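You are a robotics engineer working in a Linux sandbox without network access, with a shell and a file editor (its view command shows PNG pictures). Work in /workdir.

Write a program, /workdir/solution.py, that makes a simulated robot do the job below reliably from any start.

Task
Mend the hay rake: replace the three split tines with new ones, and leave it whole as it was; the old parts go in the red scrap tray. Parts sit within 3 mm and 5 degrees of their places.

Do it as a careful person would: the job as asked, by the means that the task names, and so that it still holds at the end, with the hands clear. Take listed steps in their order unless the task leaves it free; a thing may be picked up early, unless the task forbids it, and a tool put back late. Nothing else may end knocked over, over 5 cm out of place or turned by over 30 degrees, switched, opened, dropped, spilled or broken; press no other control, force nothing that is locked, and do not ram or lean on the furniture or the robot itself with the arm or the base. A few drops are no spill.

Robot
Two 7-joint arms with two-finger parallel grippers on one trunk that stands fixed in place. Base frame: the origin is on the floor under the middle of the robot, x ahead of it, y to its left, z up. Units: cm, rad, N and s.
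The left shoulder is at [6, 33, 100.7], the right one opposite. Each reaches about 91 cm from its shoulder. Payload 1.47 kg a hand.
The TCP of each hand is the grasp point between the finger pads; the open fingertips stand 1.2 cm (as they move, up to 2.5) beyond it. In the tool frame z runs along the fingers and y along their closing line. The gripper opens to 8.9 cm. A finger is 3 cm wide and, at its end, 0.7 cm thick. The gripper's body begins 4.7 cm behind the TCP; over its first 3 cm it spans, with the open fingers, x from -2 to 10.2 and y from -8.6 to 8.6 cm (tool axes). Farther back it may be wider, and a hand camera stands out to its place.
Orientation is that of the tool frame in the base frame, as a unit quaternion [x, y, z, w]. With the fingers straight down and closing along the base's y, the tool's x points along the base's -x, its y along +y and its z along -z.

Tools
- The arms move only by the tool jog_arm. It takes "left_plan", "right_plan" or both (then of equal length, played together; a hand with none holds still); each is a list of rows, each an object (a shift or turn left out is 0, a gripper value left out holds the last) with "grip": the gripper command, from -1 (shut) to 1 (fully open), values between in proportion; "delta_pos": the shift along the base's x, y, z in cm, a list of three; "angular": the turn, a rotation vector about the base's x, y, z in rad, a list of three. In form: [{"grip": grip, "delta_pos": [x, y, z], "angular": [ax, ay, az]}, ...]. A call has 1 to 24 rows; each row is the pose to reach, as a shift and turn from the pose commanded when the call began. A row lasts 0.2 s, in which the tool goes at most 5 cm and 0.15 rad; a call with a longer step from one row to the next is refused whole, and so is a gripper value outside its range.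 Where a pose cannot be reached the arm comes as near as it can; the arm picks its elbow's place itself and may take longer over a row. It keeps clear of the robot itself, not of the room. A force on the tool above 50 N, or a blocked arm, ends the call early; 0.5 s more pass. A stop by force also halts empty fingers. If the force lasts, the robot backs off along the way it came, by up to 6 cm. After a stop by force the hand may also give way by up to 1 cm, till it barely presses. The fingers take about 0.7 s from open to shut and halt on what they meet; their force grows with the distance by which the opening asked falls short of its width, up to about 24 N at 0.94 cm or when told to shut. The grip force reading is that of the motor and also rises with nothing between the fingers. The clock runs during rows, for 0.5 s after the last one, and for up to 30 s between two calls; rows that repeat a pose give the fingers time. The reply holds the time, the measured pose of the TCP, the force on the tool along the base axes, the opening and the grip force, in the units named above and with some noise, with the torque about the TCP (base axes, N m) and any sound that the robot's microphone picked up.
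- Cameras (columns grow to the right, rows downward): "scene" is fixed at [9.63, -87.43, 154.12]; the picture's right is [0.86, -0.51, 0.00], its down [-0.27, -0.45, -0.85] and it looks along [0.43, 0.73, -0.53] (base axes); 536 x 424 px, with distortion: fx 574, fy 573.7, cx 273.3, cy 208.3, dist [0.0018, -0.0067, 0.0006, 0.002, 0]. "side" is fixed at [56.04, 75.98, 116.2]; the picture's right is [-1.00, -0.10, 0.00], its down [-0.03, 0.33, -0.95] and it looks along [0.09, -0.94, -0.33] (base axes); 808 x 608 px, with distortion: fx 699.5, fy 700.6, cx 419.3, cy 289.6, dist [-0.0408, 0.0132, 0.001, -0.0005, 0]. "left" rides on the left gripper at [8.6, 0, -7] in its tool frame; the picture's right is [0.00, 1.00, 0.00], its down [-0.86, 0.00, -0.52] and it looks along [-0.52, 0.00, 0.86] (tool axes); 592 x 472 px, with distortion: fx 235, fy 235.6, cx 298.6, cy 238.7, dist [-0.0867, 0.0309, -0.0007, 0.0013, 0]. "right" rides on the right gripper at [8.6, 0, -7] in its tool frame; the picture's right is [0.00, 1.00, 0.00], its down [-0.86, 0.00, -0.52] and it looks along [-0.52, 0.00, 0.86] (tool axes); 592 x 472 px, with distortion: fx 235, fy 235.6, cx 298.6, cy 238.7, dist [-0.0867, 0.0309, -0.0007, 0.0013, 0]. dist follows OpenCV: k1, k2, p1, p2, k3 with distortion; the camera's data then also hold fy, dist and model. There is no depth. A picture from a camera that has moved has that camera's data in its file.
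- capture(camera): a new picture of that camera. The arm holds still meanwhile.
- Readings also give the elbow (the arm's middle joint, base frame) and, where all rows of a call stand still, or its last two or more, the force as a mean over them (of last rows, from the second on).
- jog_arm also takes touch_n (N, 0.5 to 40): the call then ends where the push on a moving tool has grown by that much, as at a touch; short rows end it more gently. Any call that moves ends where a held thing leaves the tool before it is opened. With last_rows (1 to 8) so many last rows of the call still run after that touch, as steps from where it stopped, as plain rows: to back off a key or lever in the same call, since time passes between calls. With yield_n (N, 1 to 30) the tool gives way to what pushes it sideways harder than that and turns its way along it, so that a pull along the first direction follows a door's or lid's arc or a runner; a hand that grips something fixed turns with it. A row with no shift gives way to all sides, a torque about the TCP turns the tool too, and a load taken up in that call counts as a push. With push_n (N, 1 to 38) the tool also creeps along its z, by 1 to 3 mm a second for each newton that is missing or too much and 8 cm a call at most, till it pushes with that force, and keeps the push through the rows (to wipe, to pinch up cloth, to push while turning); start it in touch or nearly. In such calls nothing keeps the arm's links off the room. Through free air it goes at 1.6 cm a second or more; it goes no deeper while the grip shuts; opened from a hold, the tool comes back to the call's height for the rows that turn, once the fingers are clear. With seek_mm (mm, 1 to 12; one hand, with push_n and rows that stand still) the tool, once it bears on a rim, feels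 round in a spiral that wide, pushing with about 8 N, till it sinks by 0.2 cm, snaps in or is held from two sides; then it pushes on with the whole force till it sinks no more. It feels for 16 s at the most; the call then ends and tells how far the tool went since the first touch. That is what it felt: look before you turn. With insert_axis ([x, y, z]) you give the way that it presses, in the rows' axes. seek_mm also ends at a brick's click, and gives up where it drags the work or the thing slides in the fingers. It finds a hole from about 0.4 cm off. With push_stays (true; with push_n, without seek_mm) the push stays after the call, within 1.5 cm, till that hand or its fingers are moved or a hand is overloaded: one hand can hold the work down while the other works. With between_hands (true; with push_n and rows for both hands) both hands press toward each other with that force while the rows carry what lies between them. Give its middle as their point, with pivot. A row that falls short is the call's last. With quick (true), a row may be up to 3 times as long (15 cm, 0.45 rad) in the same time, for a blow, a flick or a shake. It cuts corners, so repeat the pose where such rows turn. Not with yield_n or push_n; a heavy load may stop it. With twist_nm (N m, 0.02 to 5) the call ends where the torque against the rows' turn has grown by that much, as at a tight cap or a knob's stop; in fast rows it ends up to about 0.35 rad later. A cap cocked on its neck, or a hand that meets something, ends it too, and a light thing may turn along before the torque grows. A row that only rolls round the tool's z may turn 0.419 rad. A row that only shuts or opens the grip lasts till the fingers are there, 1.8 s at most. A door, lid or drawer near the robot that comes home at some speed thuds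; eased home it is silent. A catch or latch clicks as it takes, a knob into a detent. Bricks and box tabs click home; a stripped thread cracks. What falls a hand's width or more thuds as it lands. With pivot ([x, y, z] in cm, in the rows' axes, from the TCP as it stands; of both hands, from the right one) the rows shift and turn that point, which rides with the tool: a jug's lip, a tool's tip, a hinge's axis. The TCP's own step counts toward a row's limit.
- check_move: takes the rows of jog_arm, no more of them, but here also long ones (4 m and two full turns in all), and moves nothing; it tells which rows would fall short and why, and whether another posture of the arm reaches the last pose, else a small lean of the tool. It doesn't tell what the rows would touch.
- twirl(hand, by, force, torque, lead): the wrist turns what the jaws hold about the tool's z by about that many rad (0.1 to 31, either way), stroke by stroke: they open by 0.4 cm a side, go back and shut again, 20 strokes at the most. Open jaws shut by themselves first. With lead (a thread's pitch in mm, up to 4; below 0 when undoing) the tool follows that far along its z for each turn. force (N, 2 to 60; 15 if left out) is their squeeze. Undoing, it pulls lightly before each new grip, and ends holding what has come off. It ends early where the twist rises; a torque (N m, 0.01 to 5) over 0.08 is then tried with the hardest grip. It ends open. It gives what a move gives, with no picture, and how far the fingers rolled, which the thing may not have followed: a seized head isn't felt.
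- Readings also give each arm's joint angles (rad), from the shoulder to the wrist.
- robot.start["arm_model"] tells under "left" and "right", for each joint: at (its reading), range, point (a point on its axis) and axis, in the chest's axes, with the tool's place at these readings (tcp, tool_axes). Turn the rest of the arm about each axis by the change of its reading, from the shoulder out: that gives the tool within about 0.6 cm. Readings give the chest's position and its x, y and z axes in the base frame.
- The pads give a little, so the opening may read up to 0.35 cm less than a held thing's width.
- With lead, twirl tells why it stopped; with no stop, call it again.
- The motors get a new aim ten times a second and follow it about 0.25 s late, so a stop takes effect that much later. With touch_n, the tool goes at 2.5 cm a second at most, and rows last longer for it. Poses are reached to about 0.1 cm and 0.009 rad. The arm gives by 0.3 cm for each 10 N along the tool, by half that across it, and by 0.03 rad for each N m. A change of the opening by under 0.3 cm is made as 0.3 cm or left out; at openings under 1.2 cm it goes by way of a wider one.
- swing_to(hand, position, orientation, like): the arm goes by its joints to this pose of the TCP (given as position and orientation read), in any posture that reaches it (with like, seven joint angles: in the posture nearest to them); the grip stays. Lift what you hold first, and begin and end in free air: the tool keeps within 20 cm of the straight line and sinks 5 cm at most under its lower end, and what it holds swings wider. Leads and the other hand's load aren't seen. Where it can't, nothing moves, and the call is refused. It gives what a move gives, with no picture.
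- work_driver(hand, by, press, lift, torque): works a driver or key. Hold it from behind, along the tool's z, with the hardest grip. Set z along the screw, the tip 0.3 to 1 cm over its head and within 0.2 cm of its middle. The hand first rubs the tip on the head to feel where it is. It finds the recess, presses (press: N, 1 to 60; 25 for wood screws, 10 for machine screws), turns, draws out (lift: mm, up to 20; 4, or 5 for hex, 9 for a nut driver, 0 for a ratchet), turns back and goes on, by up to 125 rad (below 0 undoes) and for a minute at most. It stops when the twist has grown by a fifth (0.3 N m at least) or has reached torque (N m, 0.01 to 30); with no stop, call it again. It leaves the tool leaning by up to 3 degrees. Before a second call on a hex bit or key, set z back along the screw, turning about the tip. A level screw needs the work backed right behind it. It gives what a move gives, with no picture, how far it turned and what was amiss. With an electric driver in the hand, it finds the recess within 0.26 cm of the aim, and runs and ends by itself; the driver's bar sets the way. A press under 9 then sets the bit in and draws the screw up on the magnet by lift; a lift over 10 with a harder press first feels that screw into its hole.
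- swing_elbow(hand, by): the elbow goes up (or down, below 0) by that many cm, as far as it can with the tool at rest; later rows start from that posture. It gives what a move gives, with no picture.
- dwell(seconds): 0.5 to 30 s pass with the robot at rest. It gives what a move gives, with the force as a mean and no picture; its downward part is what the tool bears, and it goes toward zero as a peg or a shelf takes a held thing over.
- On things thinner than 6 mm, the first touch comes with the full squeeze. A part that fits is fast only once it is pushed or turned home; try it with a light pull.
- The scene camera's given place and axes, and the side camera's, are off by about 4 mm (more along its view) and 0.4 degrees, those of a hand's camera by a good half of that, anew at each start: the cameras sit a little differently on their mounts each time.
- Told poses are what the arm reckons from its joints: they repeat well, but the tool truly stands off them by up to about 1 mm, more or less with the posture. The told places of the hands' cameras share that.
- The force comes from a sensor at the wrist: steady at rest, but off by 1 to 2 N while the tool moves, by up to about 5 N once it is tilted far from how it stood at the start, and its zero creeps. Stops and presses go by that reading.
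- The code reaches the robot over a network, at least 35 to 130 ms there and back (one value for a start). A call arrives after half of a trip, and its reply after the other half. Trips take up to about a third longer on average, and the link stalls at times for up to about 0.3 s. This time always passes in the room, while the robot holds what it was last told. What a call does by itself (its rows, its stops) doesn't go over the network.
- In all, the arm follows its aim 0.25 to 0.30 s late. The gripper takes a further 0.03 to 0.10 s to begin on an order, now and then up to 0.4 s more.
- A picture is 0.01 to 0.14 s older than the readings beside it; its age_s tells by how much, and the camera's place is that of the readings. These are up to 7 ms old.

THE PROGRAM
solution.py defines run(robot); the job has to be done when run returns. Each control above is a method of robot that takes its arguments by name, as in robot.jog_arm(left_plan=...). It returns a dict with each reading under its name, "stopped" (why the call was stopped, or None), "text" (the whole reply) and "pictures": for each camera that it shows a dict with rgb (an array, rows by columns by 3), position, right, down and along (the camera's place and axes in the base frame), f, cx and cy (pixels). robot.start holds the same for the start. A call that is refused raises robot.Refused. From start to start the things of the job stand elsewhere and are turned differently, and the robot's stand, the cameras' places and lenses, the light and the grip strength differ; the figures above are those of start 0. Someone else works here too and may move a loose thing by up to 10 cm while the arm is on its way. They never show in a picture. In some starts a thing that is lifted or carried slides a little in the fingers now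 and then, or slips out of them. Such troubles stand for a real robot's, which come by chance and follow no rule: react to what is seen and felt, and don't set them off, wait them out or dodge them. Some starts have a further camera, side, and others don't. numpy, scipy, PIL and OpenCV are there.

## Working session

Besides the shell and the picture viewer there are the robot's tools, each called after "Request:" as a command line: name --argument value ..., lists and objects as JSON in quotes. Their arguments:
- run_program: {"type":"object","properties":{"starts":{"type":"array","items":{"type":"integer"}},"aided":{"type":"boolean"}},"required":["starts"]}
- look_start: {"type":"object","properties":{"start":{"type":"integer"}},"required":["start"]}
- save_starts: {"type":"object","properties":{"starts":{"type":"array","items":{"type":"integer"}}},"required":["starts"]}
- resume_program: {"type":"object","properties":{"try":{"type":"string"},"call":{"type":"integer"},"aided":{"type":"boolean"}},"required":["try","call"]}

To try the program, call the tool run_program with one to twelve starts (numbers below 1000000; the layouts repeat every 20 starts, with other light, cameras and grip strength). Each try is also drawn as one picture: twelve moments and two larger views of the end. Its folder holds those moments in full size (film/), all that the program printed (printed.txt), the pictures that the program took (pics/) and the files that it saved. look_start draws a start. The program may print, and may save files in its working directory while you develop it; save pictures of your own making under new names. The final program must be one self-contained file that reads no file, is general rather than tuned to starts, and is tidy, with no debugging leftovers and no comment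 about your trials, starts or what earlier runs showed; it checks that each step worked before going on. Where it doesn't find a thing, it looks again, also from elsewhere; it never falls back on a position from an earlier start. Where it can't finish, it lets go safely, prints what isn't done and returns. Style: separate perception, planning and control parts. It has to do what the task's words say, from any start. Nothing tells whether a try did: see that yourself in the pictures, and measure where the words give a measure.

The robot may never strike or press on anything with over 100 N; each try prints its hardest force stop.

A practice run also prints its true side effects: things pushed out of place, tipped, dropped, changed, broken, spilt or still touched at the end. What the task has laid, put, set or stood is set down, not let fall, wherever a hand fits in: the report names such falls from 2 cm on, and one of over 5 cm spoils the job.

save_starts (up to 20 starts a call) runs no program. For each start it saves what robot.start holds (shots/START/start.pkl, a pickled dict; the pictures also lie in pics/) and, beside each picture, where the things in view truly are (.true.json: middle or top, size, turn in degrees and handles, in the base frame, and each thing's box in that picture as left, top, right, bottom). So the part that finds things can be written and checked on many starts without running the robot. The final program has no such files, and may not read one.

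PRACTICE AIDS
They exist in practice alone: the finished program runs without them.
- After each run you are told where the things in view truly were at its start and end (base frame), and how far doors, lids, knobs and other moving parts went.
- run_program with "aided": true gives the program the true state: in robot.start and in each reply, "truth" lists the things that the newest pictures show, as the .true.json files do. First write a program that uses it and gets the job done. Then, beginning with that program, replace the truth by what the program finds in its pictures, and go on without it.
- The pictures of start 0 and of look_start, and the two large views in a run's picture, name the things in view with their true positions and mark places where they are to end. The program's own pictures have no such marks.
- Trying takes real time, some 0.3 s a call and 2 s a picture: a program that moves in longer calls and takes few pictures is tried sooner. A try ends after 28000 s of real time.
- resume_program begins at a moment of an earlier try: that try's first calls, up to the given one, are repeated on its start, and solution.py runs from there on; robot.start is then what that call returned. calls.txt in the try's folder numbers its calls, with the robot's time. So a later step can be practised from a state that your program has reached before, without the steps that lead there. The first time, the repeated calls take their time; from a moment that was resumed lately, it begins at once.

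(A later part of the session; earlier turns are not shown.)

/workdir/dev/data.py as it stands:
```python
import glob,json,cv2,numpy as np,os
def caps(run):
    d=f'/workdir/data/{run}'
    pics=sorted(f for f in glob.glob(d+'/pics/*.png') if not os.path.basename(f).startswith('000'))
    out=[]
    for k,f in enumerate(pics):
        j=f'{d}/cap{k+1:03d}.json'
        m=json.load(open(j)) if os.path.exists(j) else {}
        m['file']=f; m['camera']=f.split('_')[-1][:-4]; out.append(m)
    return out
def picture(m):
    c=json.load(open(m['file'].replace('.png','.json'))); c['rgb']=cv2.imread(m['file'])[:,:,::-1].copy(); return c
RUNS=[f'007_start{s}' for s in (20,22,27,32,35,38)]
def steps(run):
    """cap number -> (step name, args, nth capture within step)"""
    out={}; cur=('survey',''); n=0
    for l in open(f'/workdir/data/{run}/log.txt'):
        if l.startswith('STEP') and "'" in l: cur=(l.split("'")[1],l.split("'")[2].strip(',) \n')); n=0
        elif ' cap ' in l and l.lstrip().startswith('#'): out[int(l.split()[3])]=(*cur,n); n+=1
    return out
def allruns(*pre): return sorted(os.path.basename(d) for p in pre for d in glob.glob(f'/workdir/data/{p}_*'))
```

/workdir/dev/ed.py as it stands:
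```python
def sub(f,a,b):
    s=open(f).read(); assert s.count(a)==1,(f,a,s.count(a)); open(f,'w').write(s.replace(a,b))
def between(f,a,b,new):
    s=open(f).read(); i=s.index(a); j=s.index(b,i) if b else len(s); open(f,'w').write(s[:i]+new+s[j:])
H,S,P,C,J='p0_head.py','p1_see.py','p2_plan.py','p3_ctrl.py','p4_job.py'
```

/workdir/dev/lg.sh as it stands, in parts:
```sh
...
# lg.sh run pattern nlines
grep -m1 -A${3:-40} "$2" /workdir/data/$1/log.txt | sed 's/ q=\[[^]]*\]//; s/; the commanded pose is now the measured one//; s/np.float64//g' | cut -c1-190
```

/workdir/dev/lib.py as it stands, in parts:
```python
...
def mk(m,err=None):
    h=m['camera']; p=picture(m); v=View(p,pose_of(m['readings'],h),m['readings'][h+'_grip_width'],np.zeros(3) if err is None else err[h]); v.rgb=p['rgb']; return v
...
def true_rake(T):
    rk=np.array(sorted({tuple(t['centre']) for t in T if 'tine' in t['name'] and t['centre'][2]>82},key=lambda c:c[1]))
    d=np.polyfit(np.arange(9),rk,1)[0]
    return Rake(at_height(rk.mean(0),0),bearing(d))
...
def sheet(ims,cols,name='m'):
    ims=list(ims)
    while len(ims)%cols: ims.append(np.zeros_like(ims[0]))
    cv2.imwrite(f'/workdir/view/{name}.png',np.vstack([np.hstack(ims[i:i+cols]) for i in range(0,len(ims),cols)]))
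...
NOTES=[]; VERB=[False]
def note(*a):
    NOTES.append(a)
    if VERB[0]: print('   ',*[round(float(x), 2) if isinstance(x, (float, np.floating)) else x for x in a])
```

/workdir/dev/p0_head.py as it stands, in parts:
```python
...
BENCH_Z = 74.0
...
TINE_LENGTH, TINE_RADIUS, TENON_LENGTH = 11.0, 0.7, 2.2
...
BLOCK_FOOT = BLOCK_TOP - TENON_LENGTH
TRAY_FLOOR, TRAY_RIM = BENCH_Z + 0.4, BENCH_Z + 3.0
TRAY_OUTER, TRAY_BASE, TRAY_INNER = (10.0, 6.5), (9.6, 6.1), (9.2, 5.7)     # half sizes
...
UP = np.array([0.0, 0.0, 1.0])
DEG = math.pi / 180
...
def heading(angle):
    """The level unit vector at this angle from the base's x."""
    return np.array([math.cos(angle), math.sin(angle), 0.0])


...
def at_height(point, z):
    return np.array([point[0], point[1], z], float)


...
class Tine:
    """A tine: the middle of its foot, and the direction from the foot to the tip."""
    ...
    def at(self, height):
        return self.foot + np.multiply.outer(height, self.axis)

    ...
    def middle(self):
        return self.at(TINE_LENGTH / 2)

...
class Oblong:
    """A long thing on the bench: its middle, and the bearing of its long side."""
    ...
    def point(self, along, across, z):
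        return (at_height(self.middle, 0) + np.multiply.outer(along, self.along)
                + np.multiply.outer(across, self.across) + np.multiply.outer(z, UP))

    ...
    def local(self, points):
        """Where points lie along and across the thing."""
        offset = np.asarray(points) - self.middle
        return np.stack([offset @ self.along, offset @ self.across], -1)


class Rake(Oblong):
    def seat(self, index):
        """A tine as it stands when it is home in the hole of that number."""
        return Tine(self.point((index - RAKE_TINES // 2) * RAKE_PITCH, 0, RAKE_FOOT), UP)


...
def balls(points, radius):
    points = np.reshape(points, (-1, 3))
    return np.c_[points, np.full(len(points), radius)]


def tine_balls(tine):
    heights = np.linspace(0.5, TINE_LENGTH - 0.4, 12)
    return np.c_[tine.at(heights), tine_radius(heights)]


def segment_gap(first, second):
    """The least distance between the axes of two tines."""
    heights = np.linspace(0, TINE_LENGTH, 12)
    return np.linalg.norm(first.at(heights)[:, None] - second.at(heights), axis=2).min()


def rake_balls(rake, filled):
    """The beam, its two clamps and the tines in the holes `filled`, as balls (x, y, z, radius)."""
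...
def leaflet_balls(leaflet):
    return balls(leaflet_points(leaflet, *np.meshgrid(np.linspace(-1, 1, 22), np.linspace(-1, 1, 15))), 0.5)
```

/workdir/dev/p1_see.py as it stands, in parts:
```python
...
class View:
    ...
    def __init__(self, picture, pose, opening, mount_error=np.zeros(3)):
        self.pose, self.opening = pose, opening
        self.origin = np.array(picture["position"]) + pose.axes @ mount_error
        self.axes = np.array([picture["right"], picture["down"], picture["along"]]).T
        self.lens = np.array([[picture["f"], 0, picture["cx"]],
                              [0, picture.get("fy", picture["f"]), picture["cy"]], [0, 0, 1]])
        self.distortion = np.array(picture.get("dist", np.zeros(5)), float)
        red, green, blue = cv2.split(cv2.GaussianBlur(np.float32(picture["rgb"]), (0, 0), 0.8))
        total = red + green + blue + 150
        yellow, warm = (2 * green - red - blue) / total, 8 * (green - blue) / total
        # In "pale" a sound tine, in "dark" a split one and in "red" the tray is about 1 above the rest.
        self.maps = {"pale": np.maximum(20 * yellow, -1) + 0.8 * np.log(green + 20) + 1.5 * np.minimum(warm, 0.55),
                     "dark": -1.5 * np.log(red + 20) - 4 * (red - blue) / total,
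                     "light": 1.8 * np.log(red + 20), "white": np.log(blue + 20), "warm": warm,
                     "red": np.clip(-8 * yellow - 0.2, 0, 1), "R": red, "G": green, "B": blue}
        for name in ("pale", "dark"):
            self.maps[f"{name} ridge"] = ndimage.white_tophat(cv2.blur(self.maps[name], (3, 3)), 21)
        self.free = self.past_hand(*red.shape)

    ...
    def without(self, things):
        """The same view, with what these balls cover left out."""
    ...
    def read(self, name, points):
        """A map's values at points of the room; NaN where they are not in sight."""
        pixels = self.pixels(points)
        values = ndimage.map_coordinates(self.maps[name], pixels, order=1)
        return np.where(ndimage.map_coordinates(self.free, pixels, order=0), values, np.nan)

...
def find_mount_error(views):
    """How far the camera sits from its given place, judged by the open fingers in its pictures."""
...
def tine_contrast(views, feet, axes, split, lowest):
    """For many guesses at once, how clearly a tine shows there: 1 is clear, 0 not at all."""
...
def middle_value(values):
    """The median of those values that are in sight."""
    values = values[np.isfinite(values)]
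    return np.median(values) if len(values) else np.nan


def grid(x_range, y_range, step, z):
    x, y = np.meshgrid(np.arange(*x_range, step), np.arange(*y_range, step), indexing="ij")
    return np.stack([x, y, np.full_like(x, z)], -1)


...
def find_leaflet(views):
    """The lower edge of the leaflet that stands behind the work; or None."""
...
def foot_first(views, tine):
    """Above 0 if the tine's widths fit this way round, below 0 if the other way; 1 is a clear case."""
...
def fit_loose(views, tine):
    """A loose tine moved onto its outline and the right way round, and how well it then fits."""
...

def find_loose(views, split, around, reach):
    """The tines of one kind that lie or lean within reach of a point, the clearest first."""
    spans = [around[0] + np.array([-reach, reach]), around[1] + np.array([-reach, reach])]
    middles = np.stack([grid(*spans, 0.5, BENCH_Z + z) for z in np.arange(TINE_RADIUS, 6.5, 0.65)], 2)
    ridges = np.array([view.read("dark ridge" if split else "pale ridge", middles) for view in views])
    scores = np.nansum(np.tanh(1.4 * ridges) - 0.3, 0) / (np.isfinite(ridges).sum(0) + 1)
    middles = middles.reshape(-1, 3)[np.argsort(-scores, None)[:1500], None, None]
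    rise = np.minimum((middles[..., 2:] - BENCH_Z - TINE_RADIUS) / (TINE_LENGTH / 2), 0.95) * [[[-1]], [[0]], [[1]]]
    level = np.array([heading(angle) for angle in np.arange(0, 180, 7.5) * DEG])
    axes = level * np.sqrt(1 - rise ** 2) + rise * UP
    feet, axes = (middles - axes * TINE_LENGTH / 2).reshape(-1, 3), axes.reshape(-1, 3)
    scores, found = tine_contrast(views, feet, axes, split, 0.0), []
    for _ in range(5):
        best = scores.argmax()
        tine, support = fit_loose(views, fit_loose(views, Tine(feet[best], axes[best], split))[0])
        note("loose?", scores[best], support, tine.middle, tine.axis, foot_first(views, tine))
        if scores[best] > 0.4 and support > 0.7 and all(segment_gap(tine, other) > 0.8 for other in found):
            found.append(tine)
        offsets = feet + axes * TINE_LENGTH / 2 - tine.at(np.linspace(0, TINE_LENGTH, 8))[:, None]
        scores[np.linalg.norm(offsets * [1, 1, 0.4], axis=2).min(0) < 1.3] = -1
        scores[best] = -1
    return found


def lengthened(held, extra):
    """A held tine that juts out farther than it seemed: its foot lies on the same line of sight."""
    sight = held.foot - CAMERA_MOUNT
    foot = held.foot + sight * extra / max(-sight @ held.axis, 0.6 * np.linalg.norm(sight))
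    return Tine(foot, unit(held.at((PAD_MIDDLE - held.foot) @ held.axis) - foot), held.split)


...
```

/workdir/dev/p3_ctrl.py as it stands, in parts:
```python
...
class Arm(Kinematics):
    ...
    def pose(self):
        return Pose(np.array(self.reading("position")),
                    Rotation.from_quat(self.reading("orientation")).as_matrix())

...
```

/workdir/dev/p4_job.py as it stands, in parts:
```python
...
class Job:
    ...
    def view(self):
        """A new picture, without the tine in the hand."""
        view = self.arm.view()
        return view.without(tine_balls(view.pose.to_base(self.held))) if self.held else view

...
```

```bash
cd /workdir/dev && cat > t9.py <<'E'
from lib import *
ims=[]
for run,k in ((53,41),(53,71),(60,22),(60,66),(68,97),(72,83)):
    m=caps(f'010_start{run}')[k-1]; ims.append(cv2.imread(m['file']))
sheet(ims,3)
E
python t9.py; cd ..; for s in 53 60; do grep -v '#[0-9]* \(jog\|swi\|dwe\)\|^seat\|^spare\|^held\|^hole\|^tray\|^leaflet\|^proud\|^stand\|^press' data/010_start$s/log.txt | sed 's/np.float64//g; s/.*cap \(.\)[a-z]* \([0-9]*\).*/c\2/' | cut -c1-100 | awk '/^loose/{n++; if(n>2)next} !/^loose/{n=0} /^c[0-9]/{printf "%s ",$0; next} {print}' | head -64; echo; done
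```

```text
c1 c2 c3 c4 c5 c6 rake 0.75 0.92 Rake(middle=array([51.46, 14.23,  0.  ]), angle=(1.589736076094258))
STEP ('pull', 2)
plan reach a split tine 1.71
c7 c8 c9 STEP ('discard',)
plan reach the tray 0.17
c10 plan reach the tray 0.17
DROPPED [ 66.16 -14.03  89.21]
TROUBLE the right hand did not get there (injected: the held thing left the tool)
STEP ('search', Tine(foot=array([66.05, -7.41, 88.07]), axis=array([ 0.02, -1.  ,  0.  ]), split=Tru
plan look there 0.79
c11 c12 c13 loose? 0.71 0.65 [ 56.11 -12.26  75.23] [ 0.01  1.   -0.01] 1.06
loose? 0.62 0.71 [ 56.24 -19.29  75.09] [-0.04  1.    0.05] 0.15
STEP ('gather',)
plan grip the fallen tine 2.48
grip right ((-1.5707963267948966), (0.0), 3.2, 3.0)
c14 c15 close 0.52 [-0.01 -0.35 -0.03] 1.0 0.29
gather height [ 0.01 -0.03  0.41]
TROUBLE the fingers did not close on the tine
STEP ('search', Tine(foot=array([ 56.45, -24.78,  74.83]), axis=array([-0.04,  1.  ,  0.05]), split=
plan look there 0.75
c16 c17 c18 loose? 0.7 0.5 [ 54.96 -10.48  79.05] [ 0.18 -0.02 -0.98] 0.98
loose? 0.69 0.89 [80.58 -0.68 77.81] [-0.59 -0.42  0.69] 0.49
STEP ('gather',)
plan grip the fallen tine inf
TROUBLE there is no way to grip the fallen tine
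STEP ('search', Tine(foot=array([83.84,  1.65, 74.04]), axis=array([-0.59, -0.42,  0.69]), split=Tru
plan look there 1.58
c19 c20 c21 loose? 0.75 0.67 [ 55.41 -11.99  74.72] [ 0.01 -1.    0.  ] 0.21
loose? 0.72 0.68 [54.59 -6.61 79.31] [-0.35 -0.07  0.93] 0.21
plan look there 0.63
c22 c23 c24 scrap 0 36
STEP ('pull', 3)
plan reach a split tine 0.08
c25 c26 c27 STEP ('discard',)
plan reach the tray 0.17
DROPPED [53.48  1.09 98.94]
TROUBLE the right hand did not get there (injected: the held thing left the tool)
STEP ('search', Tine(foot=array([52.46,  3.68, 92.91]), axis=array([ 0.3 , -0.44,  0.84]), split=Tru
plan look there 0.63
c28 c29 c30 loose? 0.76 0.85 [ 55.24 -18.5   75.18] [-0.02  1.    0.  ] 0.72
loose? 0.7 0.59 [ 53.79 -13.63  78.  ] [-0.34  0.71  0.61] 0.38
STEP ('gather',)
plan grip the fallen tine inf
TROUBLE there is no way to grip the fallen tine
STEP ('search', Tine(foot=array([ 55.34, -24.  ,  75.17]), axis=array([-0.02,  1.  ,  0.  ]), split=
plan look there 0.76
c31 c32 c33 loose? 0.74 0.66 [60.01  4.92 74.6 ] [-1.   -0.01  0.07] 0.55
loose? 0.7 0.81 [80.06  5.53 78.19] [-0.52 -0.46  0.72] 0.28
STEP ('gather',)
plan grip the fallen tine inf
TROUBLE there is no way to grip the fallen tine
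STEP ('search', Tine(foot=array([82.89,  8.07, 74.22]), axis=array([-0.52, -0.46,  0.72]), split=Tru
plan look there 1.58
c34 c35 c36 loose? 0.77 0.75 [54.41 -6.76 76.86] [-0.24  0.8   0.55] 0.0
loose? 0.76 0.77 [53.86 -8.18 78.67] [-0.33  0.47  0.82] 0.0
STEP ('pull', 7)
plan reach a split tine 3.4
c37 c38 c39 STEP ('discard',)
plan reach the tray 0.17
DROPPED [54.57  9.69 98.96]
TROUBLE the right hand did not get there (injected: the held thing left the tool)
STEP ('search', Tine(foot=array([52.91, 13.4 , 93.81]), axis=array([ 0.39, -0.61,  0.69]), split=Tru
plan look there 0.79
c40 c41 c42 loose? 0.75 0.83 [ 55.27 -19.46  74.68] [ 0.02  1.   -0.01] 0.81

c1 c2 c3 c4 c5 c6 rake 0.79 0.95 Rake(middle=array([61.22, -2.74,  0.  ]), angle=(1.493581405785299))
STEP ('pull', 2)
plan reach a split tine 2.57
c7 c8 c9 STEP ('discard',)
plan reach the tray 1.64
c10 plan reach the tray 1.7
c11 c12 scrap 0 44
STEP ('pull', 3)
plan reach a split tine 0.88
c13 c14 c15 STEP ('discard',)
plan reach the tray 1.8
DROPPED [ 72.65 -14.45  99.04]
TROUBLE the right hand did not get there (injected: the held thing left the tool)
STEP ('search', Tine(foot=array([73.01, -7.82, 97.92]), axis=array([-0.03, -1.  ,  0.  ]), split=Tru
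plan look there 0.8
c16 c17 c18 loose? 0.74 0.59 [ 65.78 -16.24  78.4 ] [-0.39  0.52  0.76] 0.0
loose? 0.68 0.69 [ 67.68 -20.14  74.55] [ 0.2  -0.98 -0.02] 0.38
STEP ('gather',)
plan grip the fallen tine 6.79
grip right ((-2.0943951023931953), (0.19198621771937624), 5.8, 3.0)
c19 c20 close 0.62 [ 0.09 -0.12  0.  ] 1.0 0.35
gather height [-0.   -0.01  0.41]
TROUBLE the tine is no longer in the hand
STEP ('search', Tine(foot=array([ 67.2 , -18.8 ,  82.93]), axis=array([-0.12,  0.99, -0.05]), split=
plan look there 0.79
c21 c22 c23 loose? 0.52 0.56 [ 62.5  -19.36  79.32] [-0.37  0.37  0.85] 0.89
loose? 0.48 0.57 [ 93.23 -15.1   78.13] [ 0.73 -0.09 -0.68] 0.09
plan look there 0.79
c24 c25 c26 scrap 44 66
STEP ('pull', 7)
plan reach a split tine 1.52
c27 c28 c29 STEP ('discard',)
plan reach the tray 1.14
DROPPED [61.33 14.12 99.04]
TROUBLE the right hand did not get there (injected: the held thing left the tool)
STEP ('search', Tine(foot=array([62.45, 14.01, 92.51]), axis=array([0., 0., 1.]), split=True))
plan look there 1.51
c30 c31 c32 STEP ('pull', 7)
plan reach a split tine 1.52
c33 c34 c35 STEP ('discard',)
plan reach the tray 1.14
DROPPED [66.91 -8.95 99.02]
TROUBLE the right hand did not get there (injected: the held thing left the tool)
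STEP ('search', Tine(foot=array([65.34, -3.77, 95.21]), axis=array([ 0.33, -0.83,  0.45]), split=Tru
plan look there 0.79
c36 c37 c38 loose? 0.65 0.76 [85.16 -2.03 74.6 ] [-0.47  0.88  0.  ] 1.43
loose? 0.61 0.47 [ 62.01 -18.17  79.13] [-0.41  0.37  0.83] 0.0
STEP ('gather',)
plan grip the fallen tine inf
TROUBLE there is no way to grip the fallen tine
STEP ('search', Tine(foot=array([87.73, -6.89, 74.58]), axis=array([-0.47,  0.88,  0.  ]), split=Tru
plan look there 2.11
c39 c40 c41 loose? 0.68 0.8 [85.31 -1.95 74.6 ] [-0.45  0.89  0.01] 0.57
loose? 0.63 0.73 [ 76.31 -10.59  76.38] [-0.25  0.96  0.13] 0.0
STEP ('gather',)
plan grip the fallen tine inf
TROUBLE there is no way to grip the fallen tine
STEP ('search', Tine(foot=array([87.79, -6.86, 74.56]), axis=array([-0.45,  0.89,  0.01]), split=Tru
plan look there 2.18
c42 c43 c44 loose? 0.64 0.78 [85.36 -1.95 74.54] [-0.45  0.89  0.  ] 0.51
loose? 0.61 0.59 [ 76.27 -13.63  75.33] [-0.22  0.98 -0.  ] 0.0
STEP ('gather',)
plan grip the fallen tine inf
TROUBLE there is no way to grip the fallen tine
```

View /workdir/view/m.png

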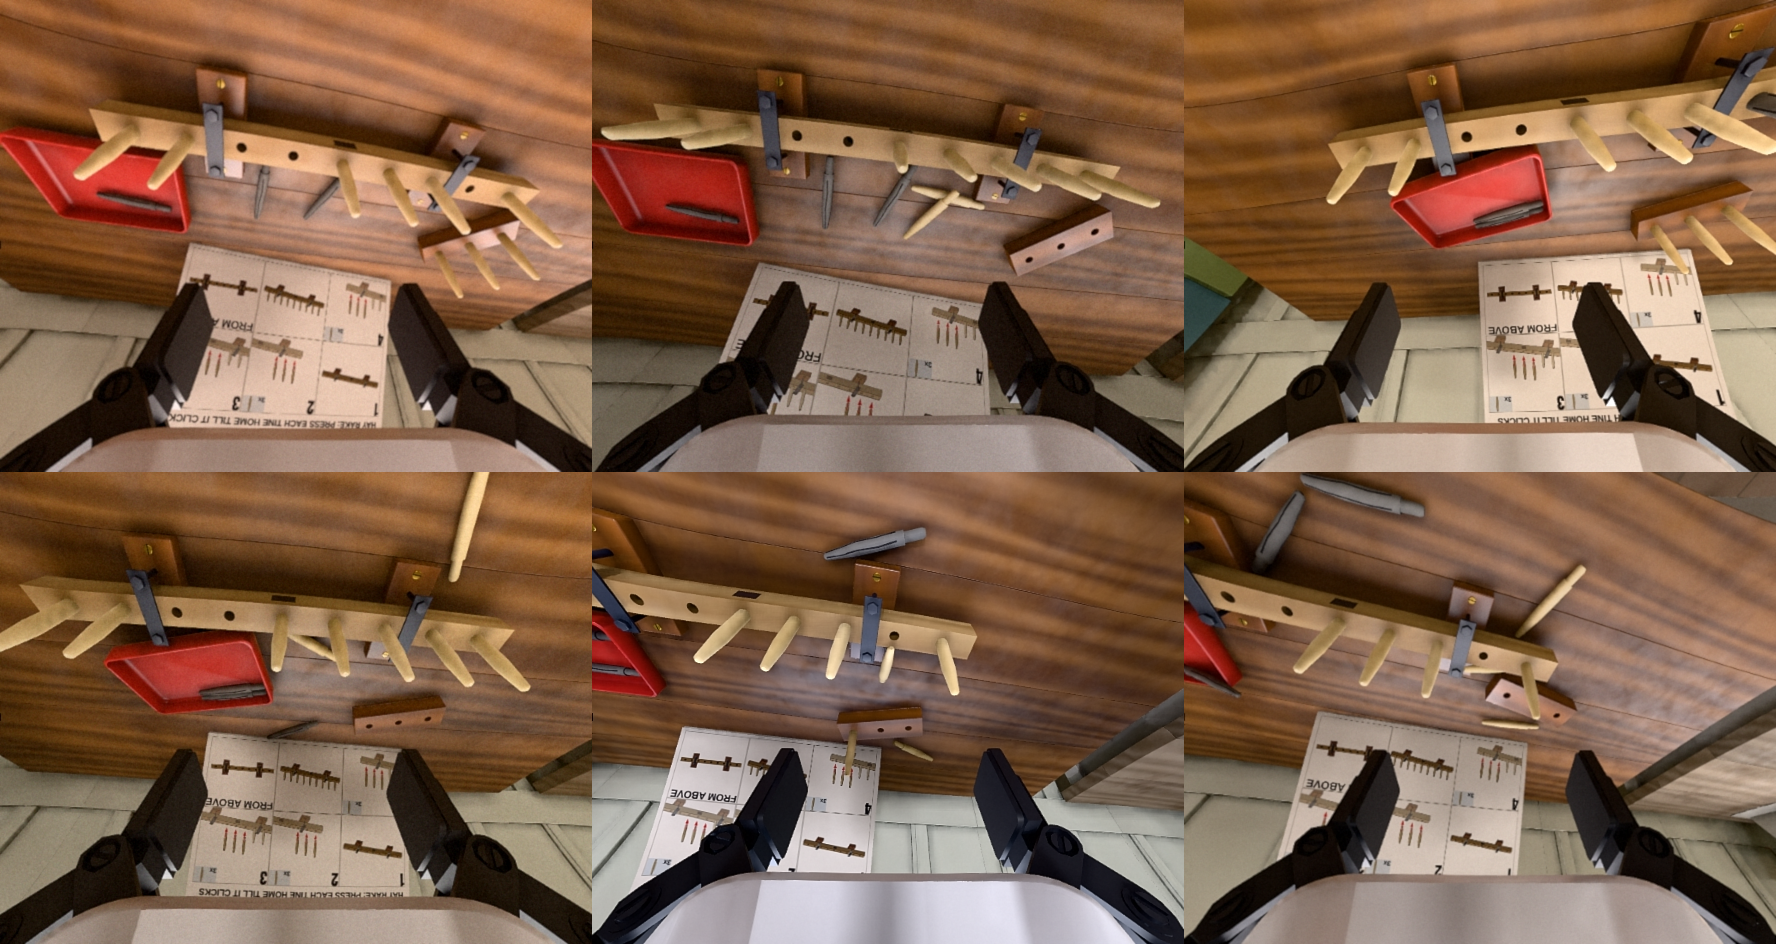

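```bash
cd /workdir/dev && cat > ev2.py <<'E'
from lib import *
from multiprocessing import Pool
cv2.setNumThreads(1)
def groups(run):
    S=steps(run); G=[]
    for k in sorted(S):
        if S[k][0]=='search':
            if S[k][2]==0: G.append([])
            G[-1].append(k)
    n=3 if run<'011' else 4
    return [g[:4] if len(g) in(4,7) else g[:n] for g in G]
def setup(run):
    C=caps(run); err={}
    for m in C:
        if m['camera'] not in err: err[m['camera']]=find_mount_error([mk(m)])
    rake=true_rake([t for m in C[:6] for t in m['truth']])
    leaf=find_leaflet([mk(C[k],err).without(rake_balls(rake,range(9))) for k in (1,2,4,5)])
    return C,err,rake,leaf
def one(run):
    C,err,rake,leaf=setup(run); out=[]
    for g in groups(run):
        T=list({(t['name'],tuple(t.get('centre',t.get('top')))):t for k in g for t in C[k-1]['truth']}.values())
        filled=[i for i in range(9) if i not in(2,3,7) or any('centre' in t and np.linalg.norm(t['centre']-rake.seat(i).middle)<1 for t in T)]
        ob=[rake_balls(rake,filled)]+[tine_balls(Tine(at_height(t['centre'],BLOCK_FOOT),UP)) for t in T if t['name']=='ash tine' and abs(t['centre'][2]-80.3)<.2]
        if leaf: ob.append(leaflet_balls(leaf)+[0,0,0,0.7])
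        V=[mk(C[k-1],err).without(np.vstack(ob)) for k in g]
        around=np.mean([v.pose.point for v in V],0)+[3+12*(V[0].pose.point[2]>105),0,0]
        for split in (False,True):
            L=[np.array(t['centre']) for t in T if t['name']==('split tine' if split else 'ash tine') and t['tilt']>10 and np.abs(t['centre']-around)[:2].max()<25]
            NOTES.clear(); t0=time.time(); F=find_loose(V,split,around,30)
            out.append((run,g[0],split,L,F,[n[1:] for n in NOTES if n[0]=='loose?'],time.time()-t0))
    return out
if __name__=='__main__':
    O=[o for r in Pool(2).map(one,allruns(*sys.argv[1:]),1) for o in r]
    pickle.dump([(a,b,c,d,[(f.foot,f.axis) for f in e],f,g) for a,b,c,d,e,f,g in O],open('/tmp/ev2.pkl','wb'))
    for split in (False,True):
        tp=fp=fn=0; TF=[];FF=[]; miss=[]; fps=[]
        for run,k,s,L,F,N,t in O:
            if s!=split: continue
            for c in L:
                if any(np.linalg.norm(f.middle-c)<1.2 for f in F): tp+=1
                else: fn+=1; miss.append((run[9:],k,c.round().astype(int).tolist()))
            for f in F:
                if all(np.linalg.norm(f.middle-c)>1.2 for c in L): fp+=1; fps.append((run[9:],k,f.middle.round().astype(int).tolist(),round(float(min([np.linalg.norm(f.middle-c) for c in L]+[99])))))
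            for n in N:
                d=min([np.linalg.norm(n[2]-c) for c in L]+[99])
                if d<1.2: TF.append([n[0],n[1],*n[4:]])
                elif d>5: FF.append([n[0],n[1],*n[4:]])
        print('split' if split else 'ash','tp',tp,'fn',fn,'fp',fp); print(' miss',miss[:14]); print(' fp',fps[:14])
        print(' true',np.nanpercentile(TF,[0,5,50,95,100],axis=0).T.round(2).tolist()); print(' false',np.nanpercentile(FF,[0,5,50,95,100],axis=0).T.round(2).tolist())
    print('time',np.mean([o[-1] for o in O]))
E
python - <<'E'
from ed import *
sub(S,'''tine.middle, tine.axis, foot_first(views, tine))''','''tine.middle, tine.axis, *colour_of(views, tine))''')
sub(S,'def find_loose(','''def colour_of(views, tine):
    """By how much a loose tine is brighter than the bench round it, in red, green and blue (as logs)."""
    around = grid(*(tine.middle[:2, None] + [-15, 15]), 2.0, BENCH_Z)
    r,g,b = [middle_value(np.hstack([np.log((view.read(name, tine.at(np.linspace(1, 9, 9))) + 5)
                                           / (middle_value(view.read(name, around)) + 5)) for view in views]))
            for name in "RGB"]
    return g, g-r, b-r, sum(np.isfinite(view.read("R", tine.at(np.linspace(0.5, 10.5, 11)))).sum() for view in views)


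def find_loose(''')
E
export OMP_NUM_THREADS=1 OPENBLAS_NUM_THREADS=1; time python ev2.py 010
```

```text
ash tp 20 fn 7 fp 99
 miss [('60', 65, [66, 0, 75]), ('64', 100, [51, 23, 76]), ('64', 123, [69, 12, 75]), ('64', 126, [69, 12, 75]), ('64', 129, [69, 12, 75]), ('64', 132, [69, 12, 75]), ('72', 82, [52, 22, 77])]
 fp [('51', 10, [41, 2, 80], 99), ('51', 16, [60, -22, 75], 99), ('51', 19, [60, -22, 75], 99), ('51', 28, [58, -19, 78], 99), ('51', 34, [57, -20, 78], 99), ('51', 34, [43, 7, 76], 99), ('51', 40, [46, 29, 79], 99), ('51', 47, [57, -20, 78], 99), ('51', 58, [21, -28, 79], 99), ('51', 70, [58, -23, 75], 99), ('51', 73, [59, -22, 76], 99), ('51', 76, [59, -23, 75], 99), ('51', 82, [54, -28, 78], 99), ('51', 89, [53, -29, 79], 99)]
 true [[0.62, 0.64, 0.84, 0.88, 0.88], [0.83, 0.89, 0.97, 0.98, 0.98], [0.47, 0.6, 0.92, 1.01, 1.16], [0.09, 0.11, 0.24, 0.31, 0.32], [0.01, 0.02, 0.35, 0.55, 0.56], [11.0, 12.6, 31.0, 33.0, 33.0]]
 false [[0.32, 0.4, 0.59, 0.78, 0.88], [0.0, 0.0, 0.63, 0.95, 0.98], [-1.63, -1.06, 0.05, 0.84, 1.08], [-1.33, -0.31, 0.19, 0.82, 1.03], [-2.25, -1.86, 0.27, 1.48, 1.67], [0.0, 0.0, 22.0, 33.0, 34.0]]
split tp 52 fn 70 fp 89
 miss [('51', 34, [37, -4, 75]), ('51', 40, [37, -4, 75]), ('51', 47, [37, -4, 75]), ('51', 52, [37, -4, 75]), ('51', 58, [32, 2, 75]), ('51', 70, [59, 7, 75]), ('51', 73, [60, -22, 75]), ('51', 76, [59, 7, 75]), ('51', 79, [59, 7, 75]), ('51', 79, [56, -29, 75]), ('51', 79, [60, -22, 75]), ('51', 82, [59, 7, 75]), ('51', 89, [59, 7, 75]), ('51', 102, [59, 7, 75])]
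 fp [('51', 10, [50, -29, 75], 99), ('51', 34, [58, -21, 76], 2), ('51', 34, [57, -21, 77], 4), ('51', 47, [49, -16, 79], 13), ('51', 52, [58, -21, 77], 2), ('51', 58, [54, -22, 77], 33), ('51', 58, [50, -15, 79], 25), ('51', 70, [59, -21, 76], 29), ('51', 73, [59, -21, 76], 1), ('51', 76, [55, -23, 79], 6), ('51', 79, [97, -32, 75], 38), ('51', 82, [56, -29, 75], 9), ('51', 89, [48, -19, 78], 12), ('51', 89, [55, -29, 76], 9)]
 true [[0.63, 0.65, 0.79, 0.87, 0.89], [0.6, 0.67, 0.89, 0.98, 0.98], [-1.22, -0.71, 0.21, 0.67, 0.78], [-0.13, -0.02, 0.54, 0.72, 1.01], [-0.35, 0.02, 1.02, 1.38, 1.67], [11.0, 19.9, 33.0, 33.0, 33.0]]
 false [[0.41, 0.52, 0.7, 0.84, 0.89], [0.0, 0.41, 0.66, 0.94, 0.98], [-2.5, -1.7, -0.85, 0.62, 1.22], [-1.19, -0.7, 0.01, 0.7, 0.97], [-1.98, -1.51, -0.2, 1.44, 1.65], [0.0, 2.45, 18.0, 33.0, 33.0]]
time 1.376416762669881
real	2m26.375s
user	4m0.614s
sys	0m15.648s
```

```bash
cd /workdir/dev && python - <<'E'
from ed import *
sub(S,'''        for name in ("pale", "dark"):
            self.maps[f"{name} ridge"] = ndimage.white_tophat(cv2.blur(self.maps[name], (3, 3)), 21)
''','')
between(S,'def colour_of(','def lengthened(','''def with_tine_maps(view, split, bench):
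    """The view with two more maps: "like" (it has a tine's colour) and "ridge" (it is also thin).

    Colours are judged against that of the bench at the given points.
    """
    red, green, blue = (np.log((cv2.blur(view.maps[name], (3, 3)) + 5) / (middle_value(view.read(name, bench)) + 5))
                        for name in "RGB")
    if split:
        like = (green - red > 0.15) & (blue - red > 0.4) & (np.abs(green) < 0.95)
    else:
        like = (np.abs(green - red - 0.22) < 0.2) & (blue - red < 0.75) & (green > 0.1)
    ridge = ndimage.white_tophat(cv2.blur(view.maps["dark" if split else "pale"], (3, 3)), 23)
    other = copy.copy(view)
    other.maps = {**view.maps, "like": np.float32(like), "ridge": like * np.tanh(1.4 * ridge)}
    return other


def find_loose(views, split, around, reach):
    """The tines of one kind that lie or lean within reach of a point, the clearest first."""
    spans = around[:2, None] + [-reach, reach]
    views = [with_tine_maps(view, split, grid(*(around[:2, None] + [-16, 16]), 1.5, BENCH_Z)) for view in views]
    middles = np.stack([grid(*spans, 0.5, BENCH_Z + z) for z in np.arange(TINE_RADIUS, 6.5, 0.65)], 2)
    ridges = np.array([view.read("ridge", middles) for view in views])
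    scores = np.nansum(ridges - 0.25, 0) / (np.isfinite(ridges).sum(0) + 1)
    scores[scores < 0.7 * ndimage.maximum_filter(scores, (5, 5, 9))] = 0
    middles = middles.reshape(-1, 3)[np.argsort(-scores, None)[:1500], None, None]
    rise = np.minimum((middles[..., 2:] - BENCH_Z - TINE_RADIUS) / (TINE_LENGTH / 2), 0.95) * [[[-1]], [[0]], [[1]]]
    level = np.array([heading(angle) for angle in np.arange(0, 180, 7.5) * DEG])
    axes = level * np.sqrt(1 - rise ** 2) + rise * UP
    feet, axes = (middles - axes * TINE_LENGTH / 2).reshape(-1, 3), axes.reshape(-1, 3)
    like = np.vstack([view.read("like", feet + np.linspace(1, 10, 5)[:, None, None] * axes) for view in views])
    coloured = np.nansum(like, 0) > 0.6 * np.isfinite(like).sum(0) + 1
    feet, axes, found = feet[coloured], axes[coloured], []
    scores = tine_contrast(views, feet, axes, split, 0.0)
    for _ in range(8):
        if scores.max(initial=0) < 0.35:
            break
        best = scores.argmax()
        tine, support = fit_loose(views, fit_loose(views, Tine(feet[best], axes[best], split))[0])
        note("loose?", scores[best], support, tine.middle, tine.axis, foot_first(views, tine))
        found.append((support, tine))
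        offsets = feet + axes * TINE_LENGTH / 2 - tine.at(np.linspace(0, TINE_LENGTH, 8))[:, None]
        scores[np.linalg.norm(offsets * [1, 1, 0.4], axis=2).min(0) < 1.3] = -1
        scores[best] = -1
    found = [tine for support, tine in sorted(found, key=lambda pair: -pair[0]) if support > 0.7]
    return [tine for rank, tine in enumerate(found) if all(segment_gap(tine, other) > 0.8 for other in found[:rank])]


''')
sub('ev2.py','''            NOTES.clear(); t0''','''            tr=[t for t in T if 'top' in t]
            if split and tr:
                tray=Oblong(at_height(tr[0]['top'],0),tr[0]['yaw']*DEG); L=[c for c in L if (np.abs(tray.local(c))>TRAY_OUTER).any()]
                V=[v.without(balls(tray.point(*np.mgrid[-8:9:2, -4:5:2].reshape(2, -1), TRAY_RIM - 1),1.5)) for v in V]
            NOTES.clear(); t0''')
E
export OMP_NUM_THREADS=1 OPENBLAS_NUM_THREADS=1; time python ev2.py 010
```

```text
ash tp 22 fn 5 fp 20
 miss [('64', 123, [69, 12, 75]), ('64', 126, [69, 12, 75]), ('64', 129, [69, 12, 75]), ('64', 132, [69, 12, 75]), ('72', 82, [52, 22, 77])]
 fp [('51', 47, [57, -20, 78], 99), ('51', 82, [52, -25, 79], 99), ('51', 82, [38, -27, 80], 99), ('51', 82, [44, -5, 76], 99), ('51', 109, [53, 2, 75], 99), ('51', 115, [53, 2, 75], 99), ('51', 115, [51, 4, 79], 99), ('51', 121, [59, 15, 77], 3), ('53', 11, [74, 19, 75], 99), ('64', 48, [41, -22, 79], 99), ('64', 70, [67, 8, 76], 99), ('68', 14, [51, -28, 77], 99), ('68', 23, [47, 17, 78], 99), ('68', 31, [59, -16, 75], 99)]
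 true [[0.45, 0.56, 0.74, 0.87, 0.88], [0.73, 0.89, 0.98, 0.98, 0.98], [0.02, 0.03, 0.57, 1.04, 1.09]]
 false [[0.35, 0.36, 0.42, 0.71, 0.88], [0.0, 0.0, 0.44, 0.76, 0.98], [0.0, 0.0, 0.24, 1.25, 1.84]]
split tp 23 fn 37 fp 34
 miss [('51', 40, [37, -4, 75]), ('51', 58, [32, 2, 75]), ('51', 79, [59, 7, 75]), ('51', 115, [59, 7, 75]), ('51', 121, [61, 7, 75]), ('53', 31, [60, 5, 75]), ('53', 34, [60, 5, 75]), ('53', 40, [59, 15, 75]), ('53', 40, [60, 5, 75]), ('53', 58, [59, 15, 75]), ('53', 58, [60, 5, 75]), ('53', 64, [59, 15, 75]), ('60', 36, [85, -2, 75]), ('60', 39, [85, -2, 75])]
 fp [('51', 73, [57, 6, 78], 99), ('51', 76, [93, -21, 77], 44), ('51', 79, [97, -30, 75], 52), ('51', 89, [58, 7, 77], 2), ('51', 89, [57, 7, 78], 4), ('51', 109, [56, 10, 78], 6), ('51', 115, [58, 8, 77], 3), ('51', 121, [57, 9, 79], 6), ('53', 16, [68, -11, 77], 99), ('53', 31, [68, -10, 77], 17), ('53', 64, [60, 6, 77], 9), ('60', 36, [81, -2, 78], 5), ('64', 26, [87, -23, 80], 99), ('64', 26, [62, -25, 77], 99)]
 true [[0.37, 0.38, 0.5, 0.72, 0.72], [0.59, 0.61, 0.83, 0.97, 0.98], [0.17, 0.25, 0.59, 1.21, 1.33]]
 false [[0.35, 0.36, 0.44, 0.61, 0.73], [0.0, 0.33, 0.61, 0.83, 0.93], [0.0, 0.0, 0.36, 1.39, 1.97]]
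time 0.7729273041089376
real	1m22.157s
user	2m21.688s
sys	0m5.699s
```

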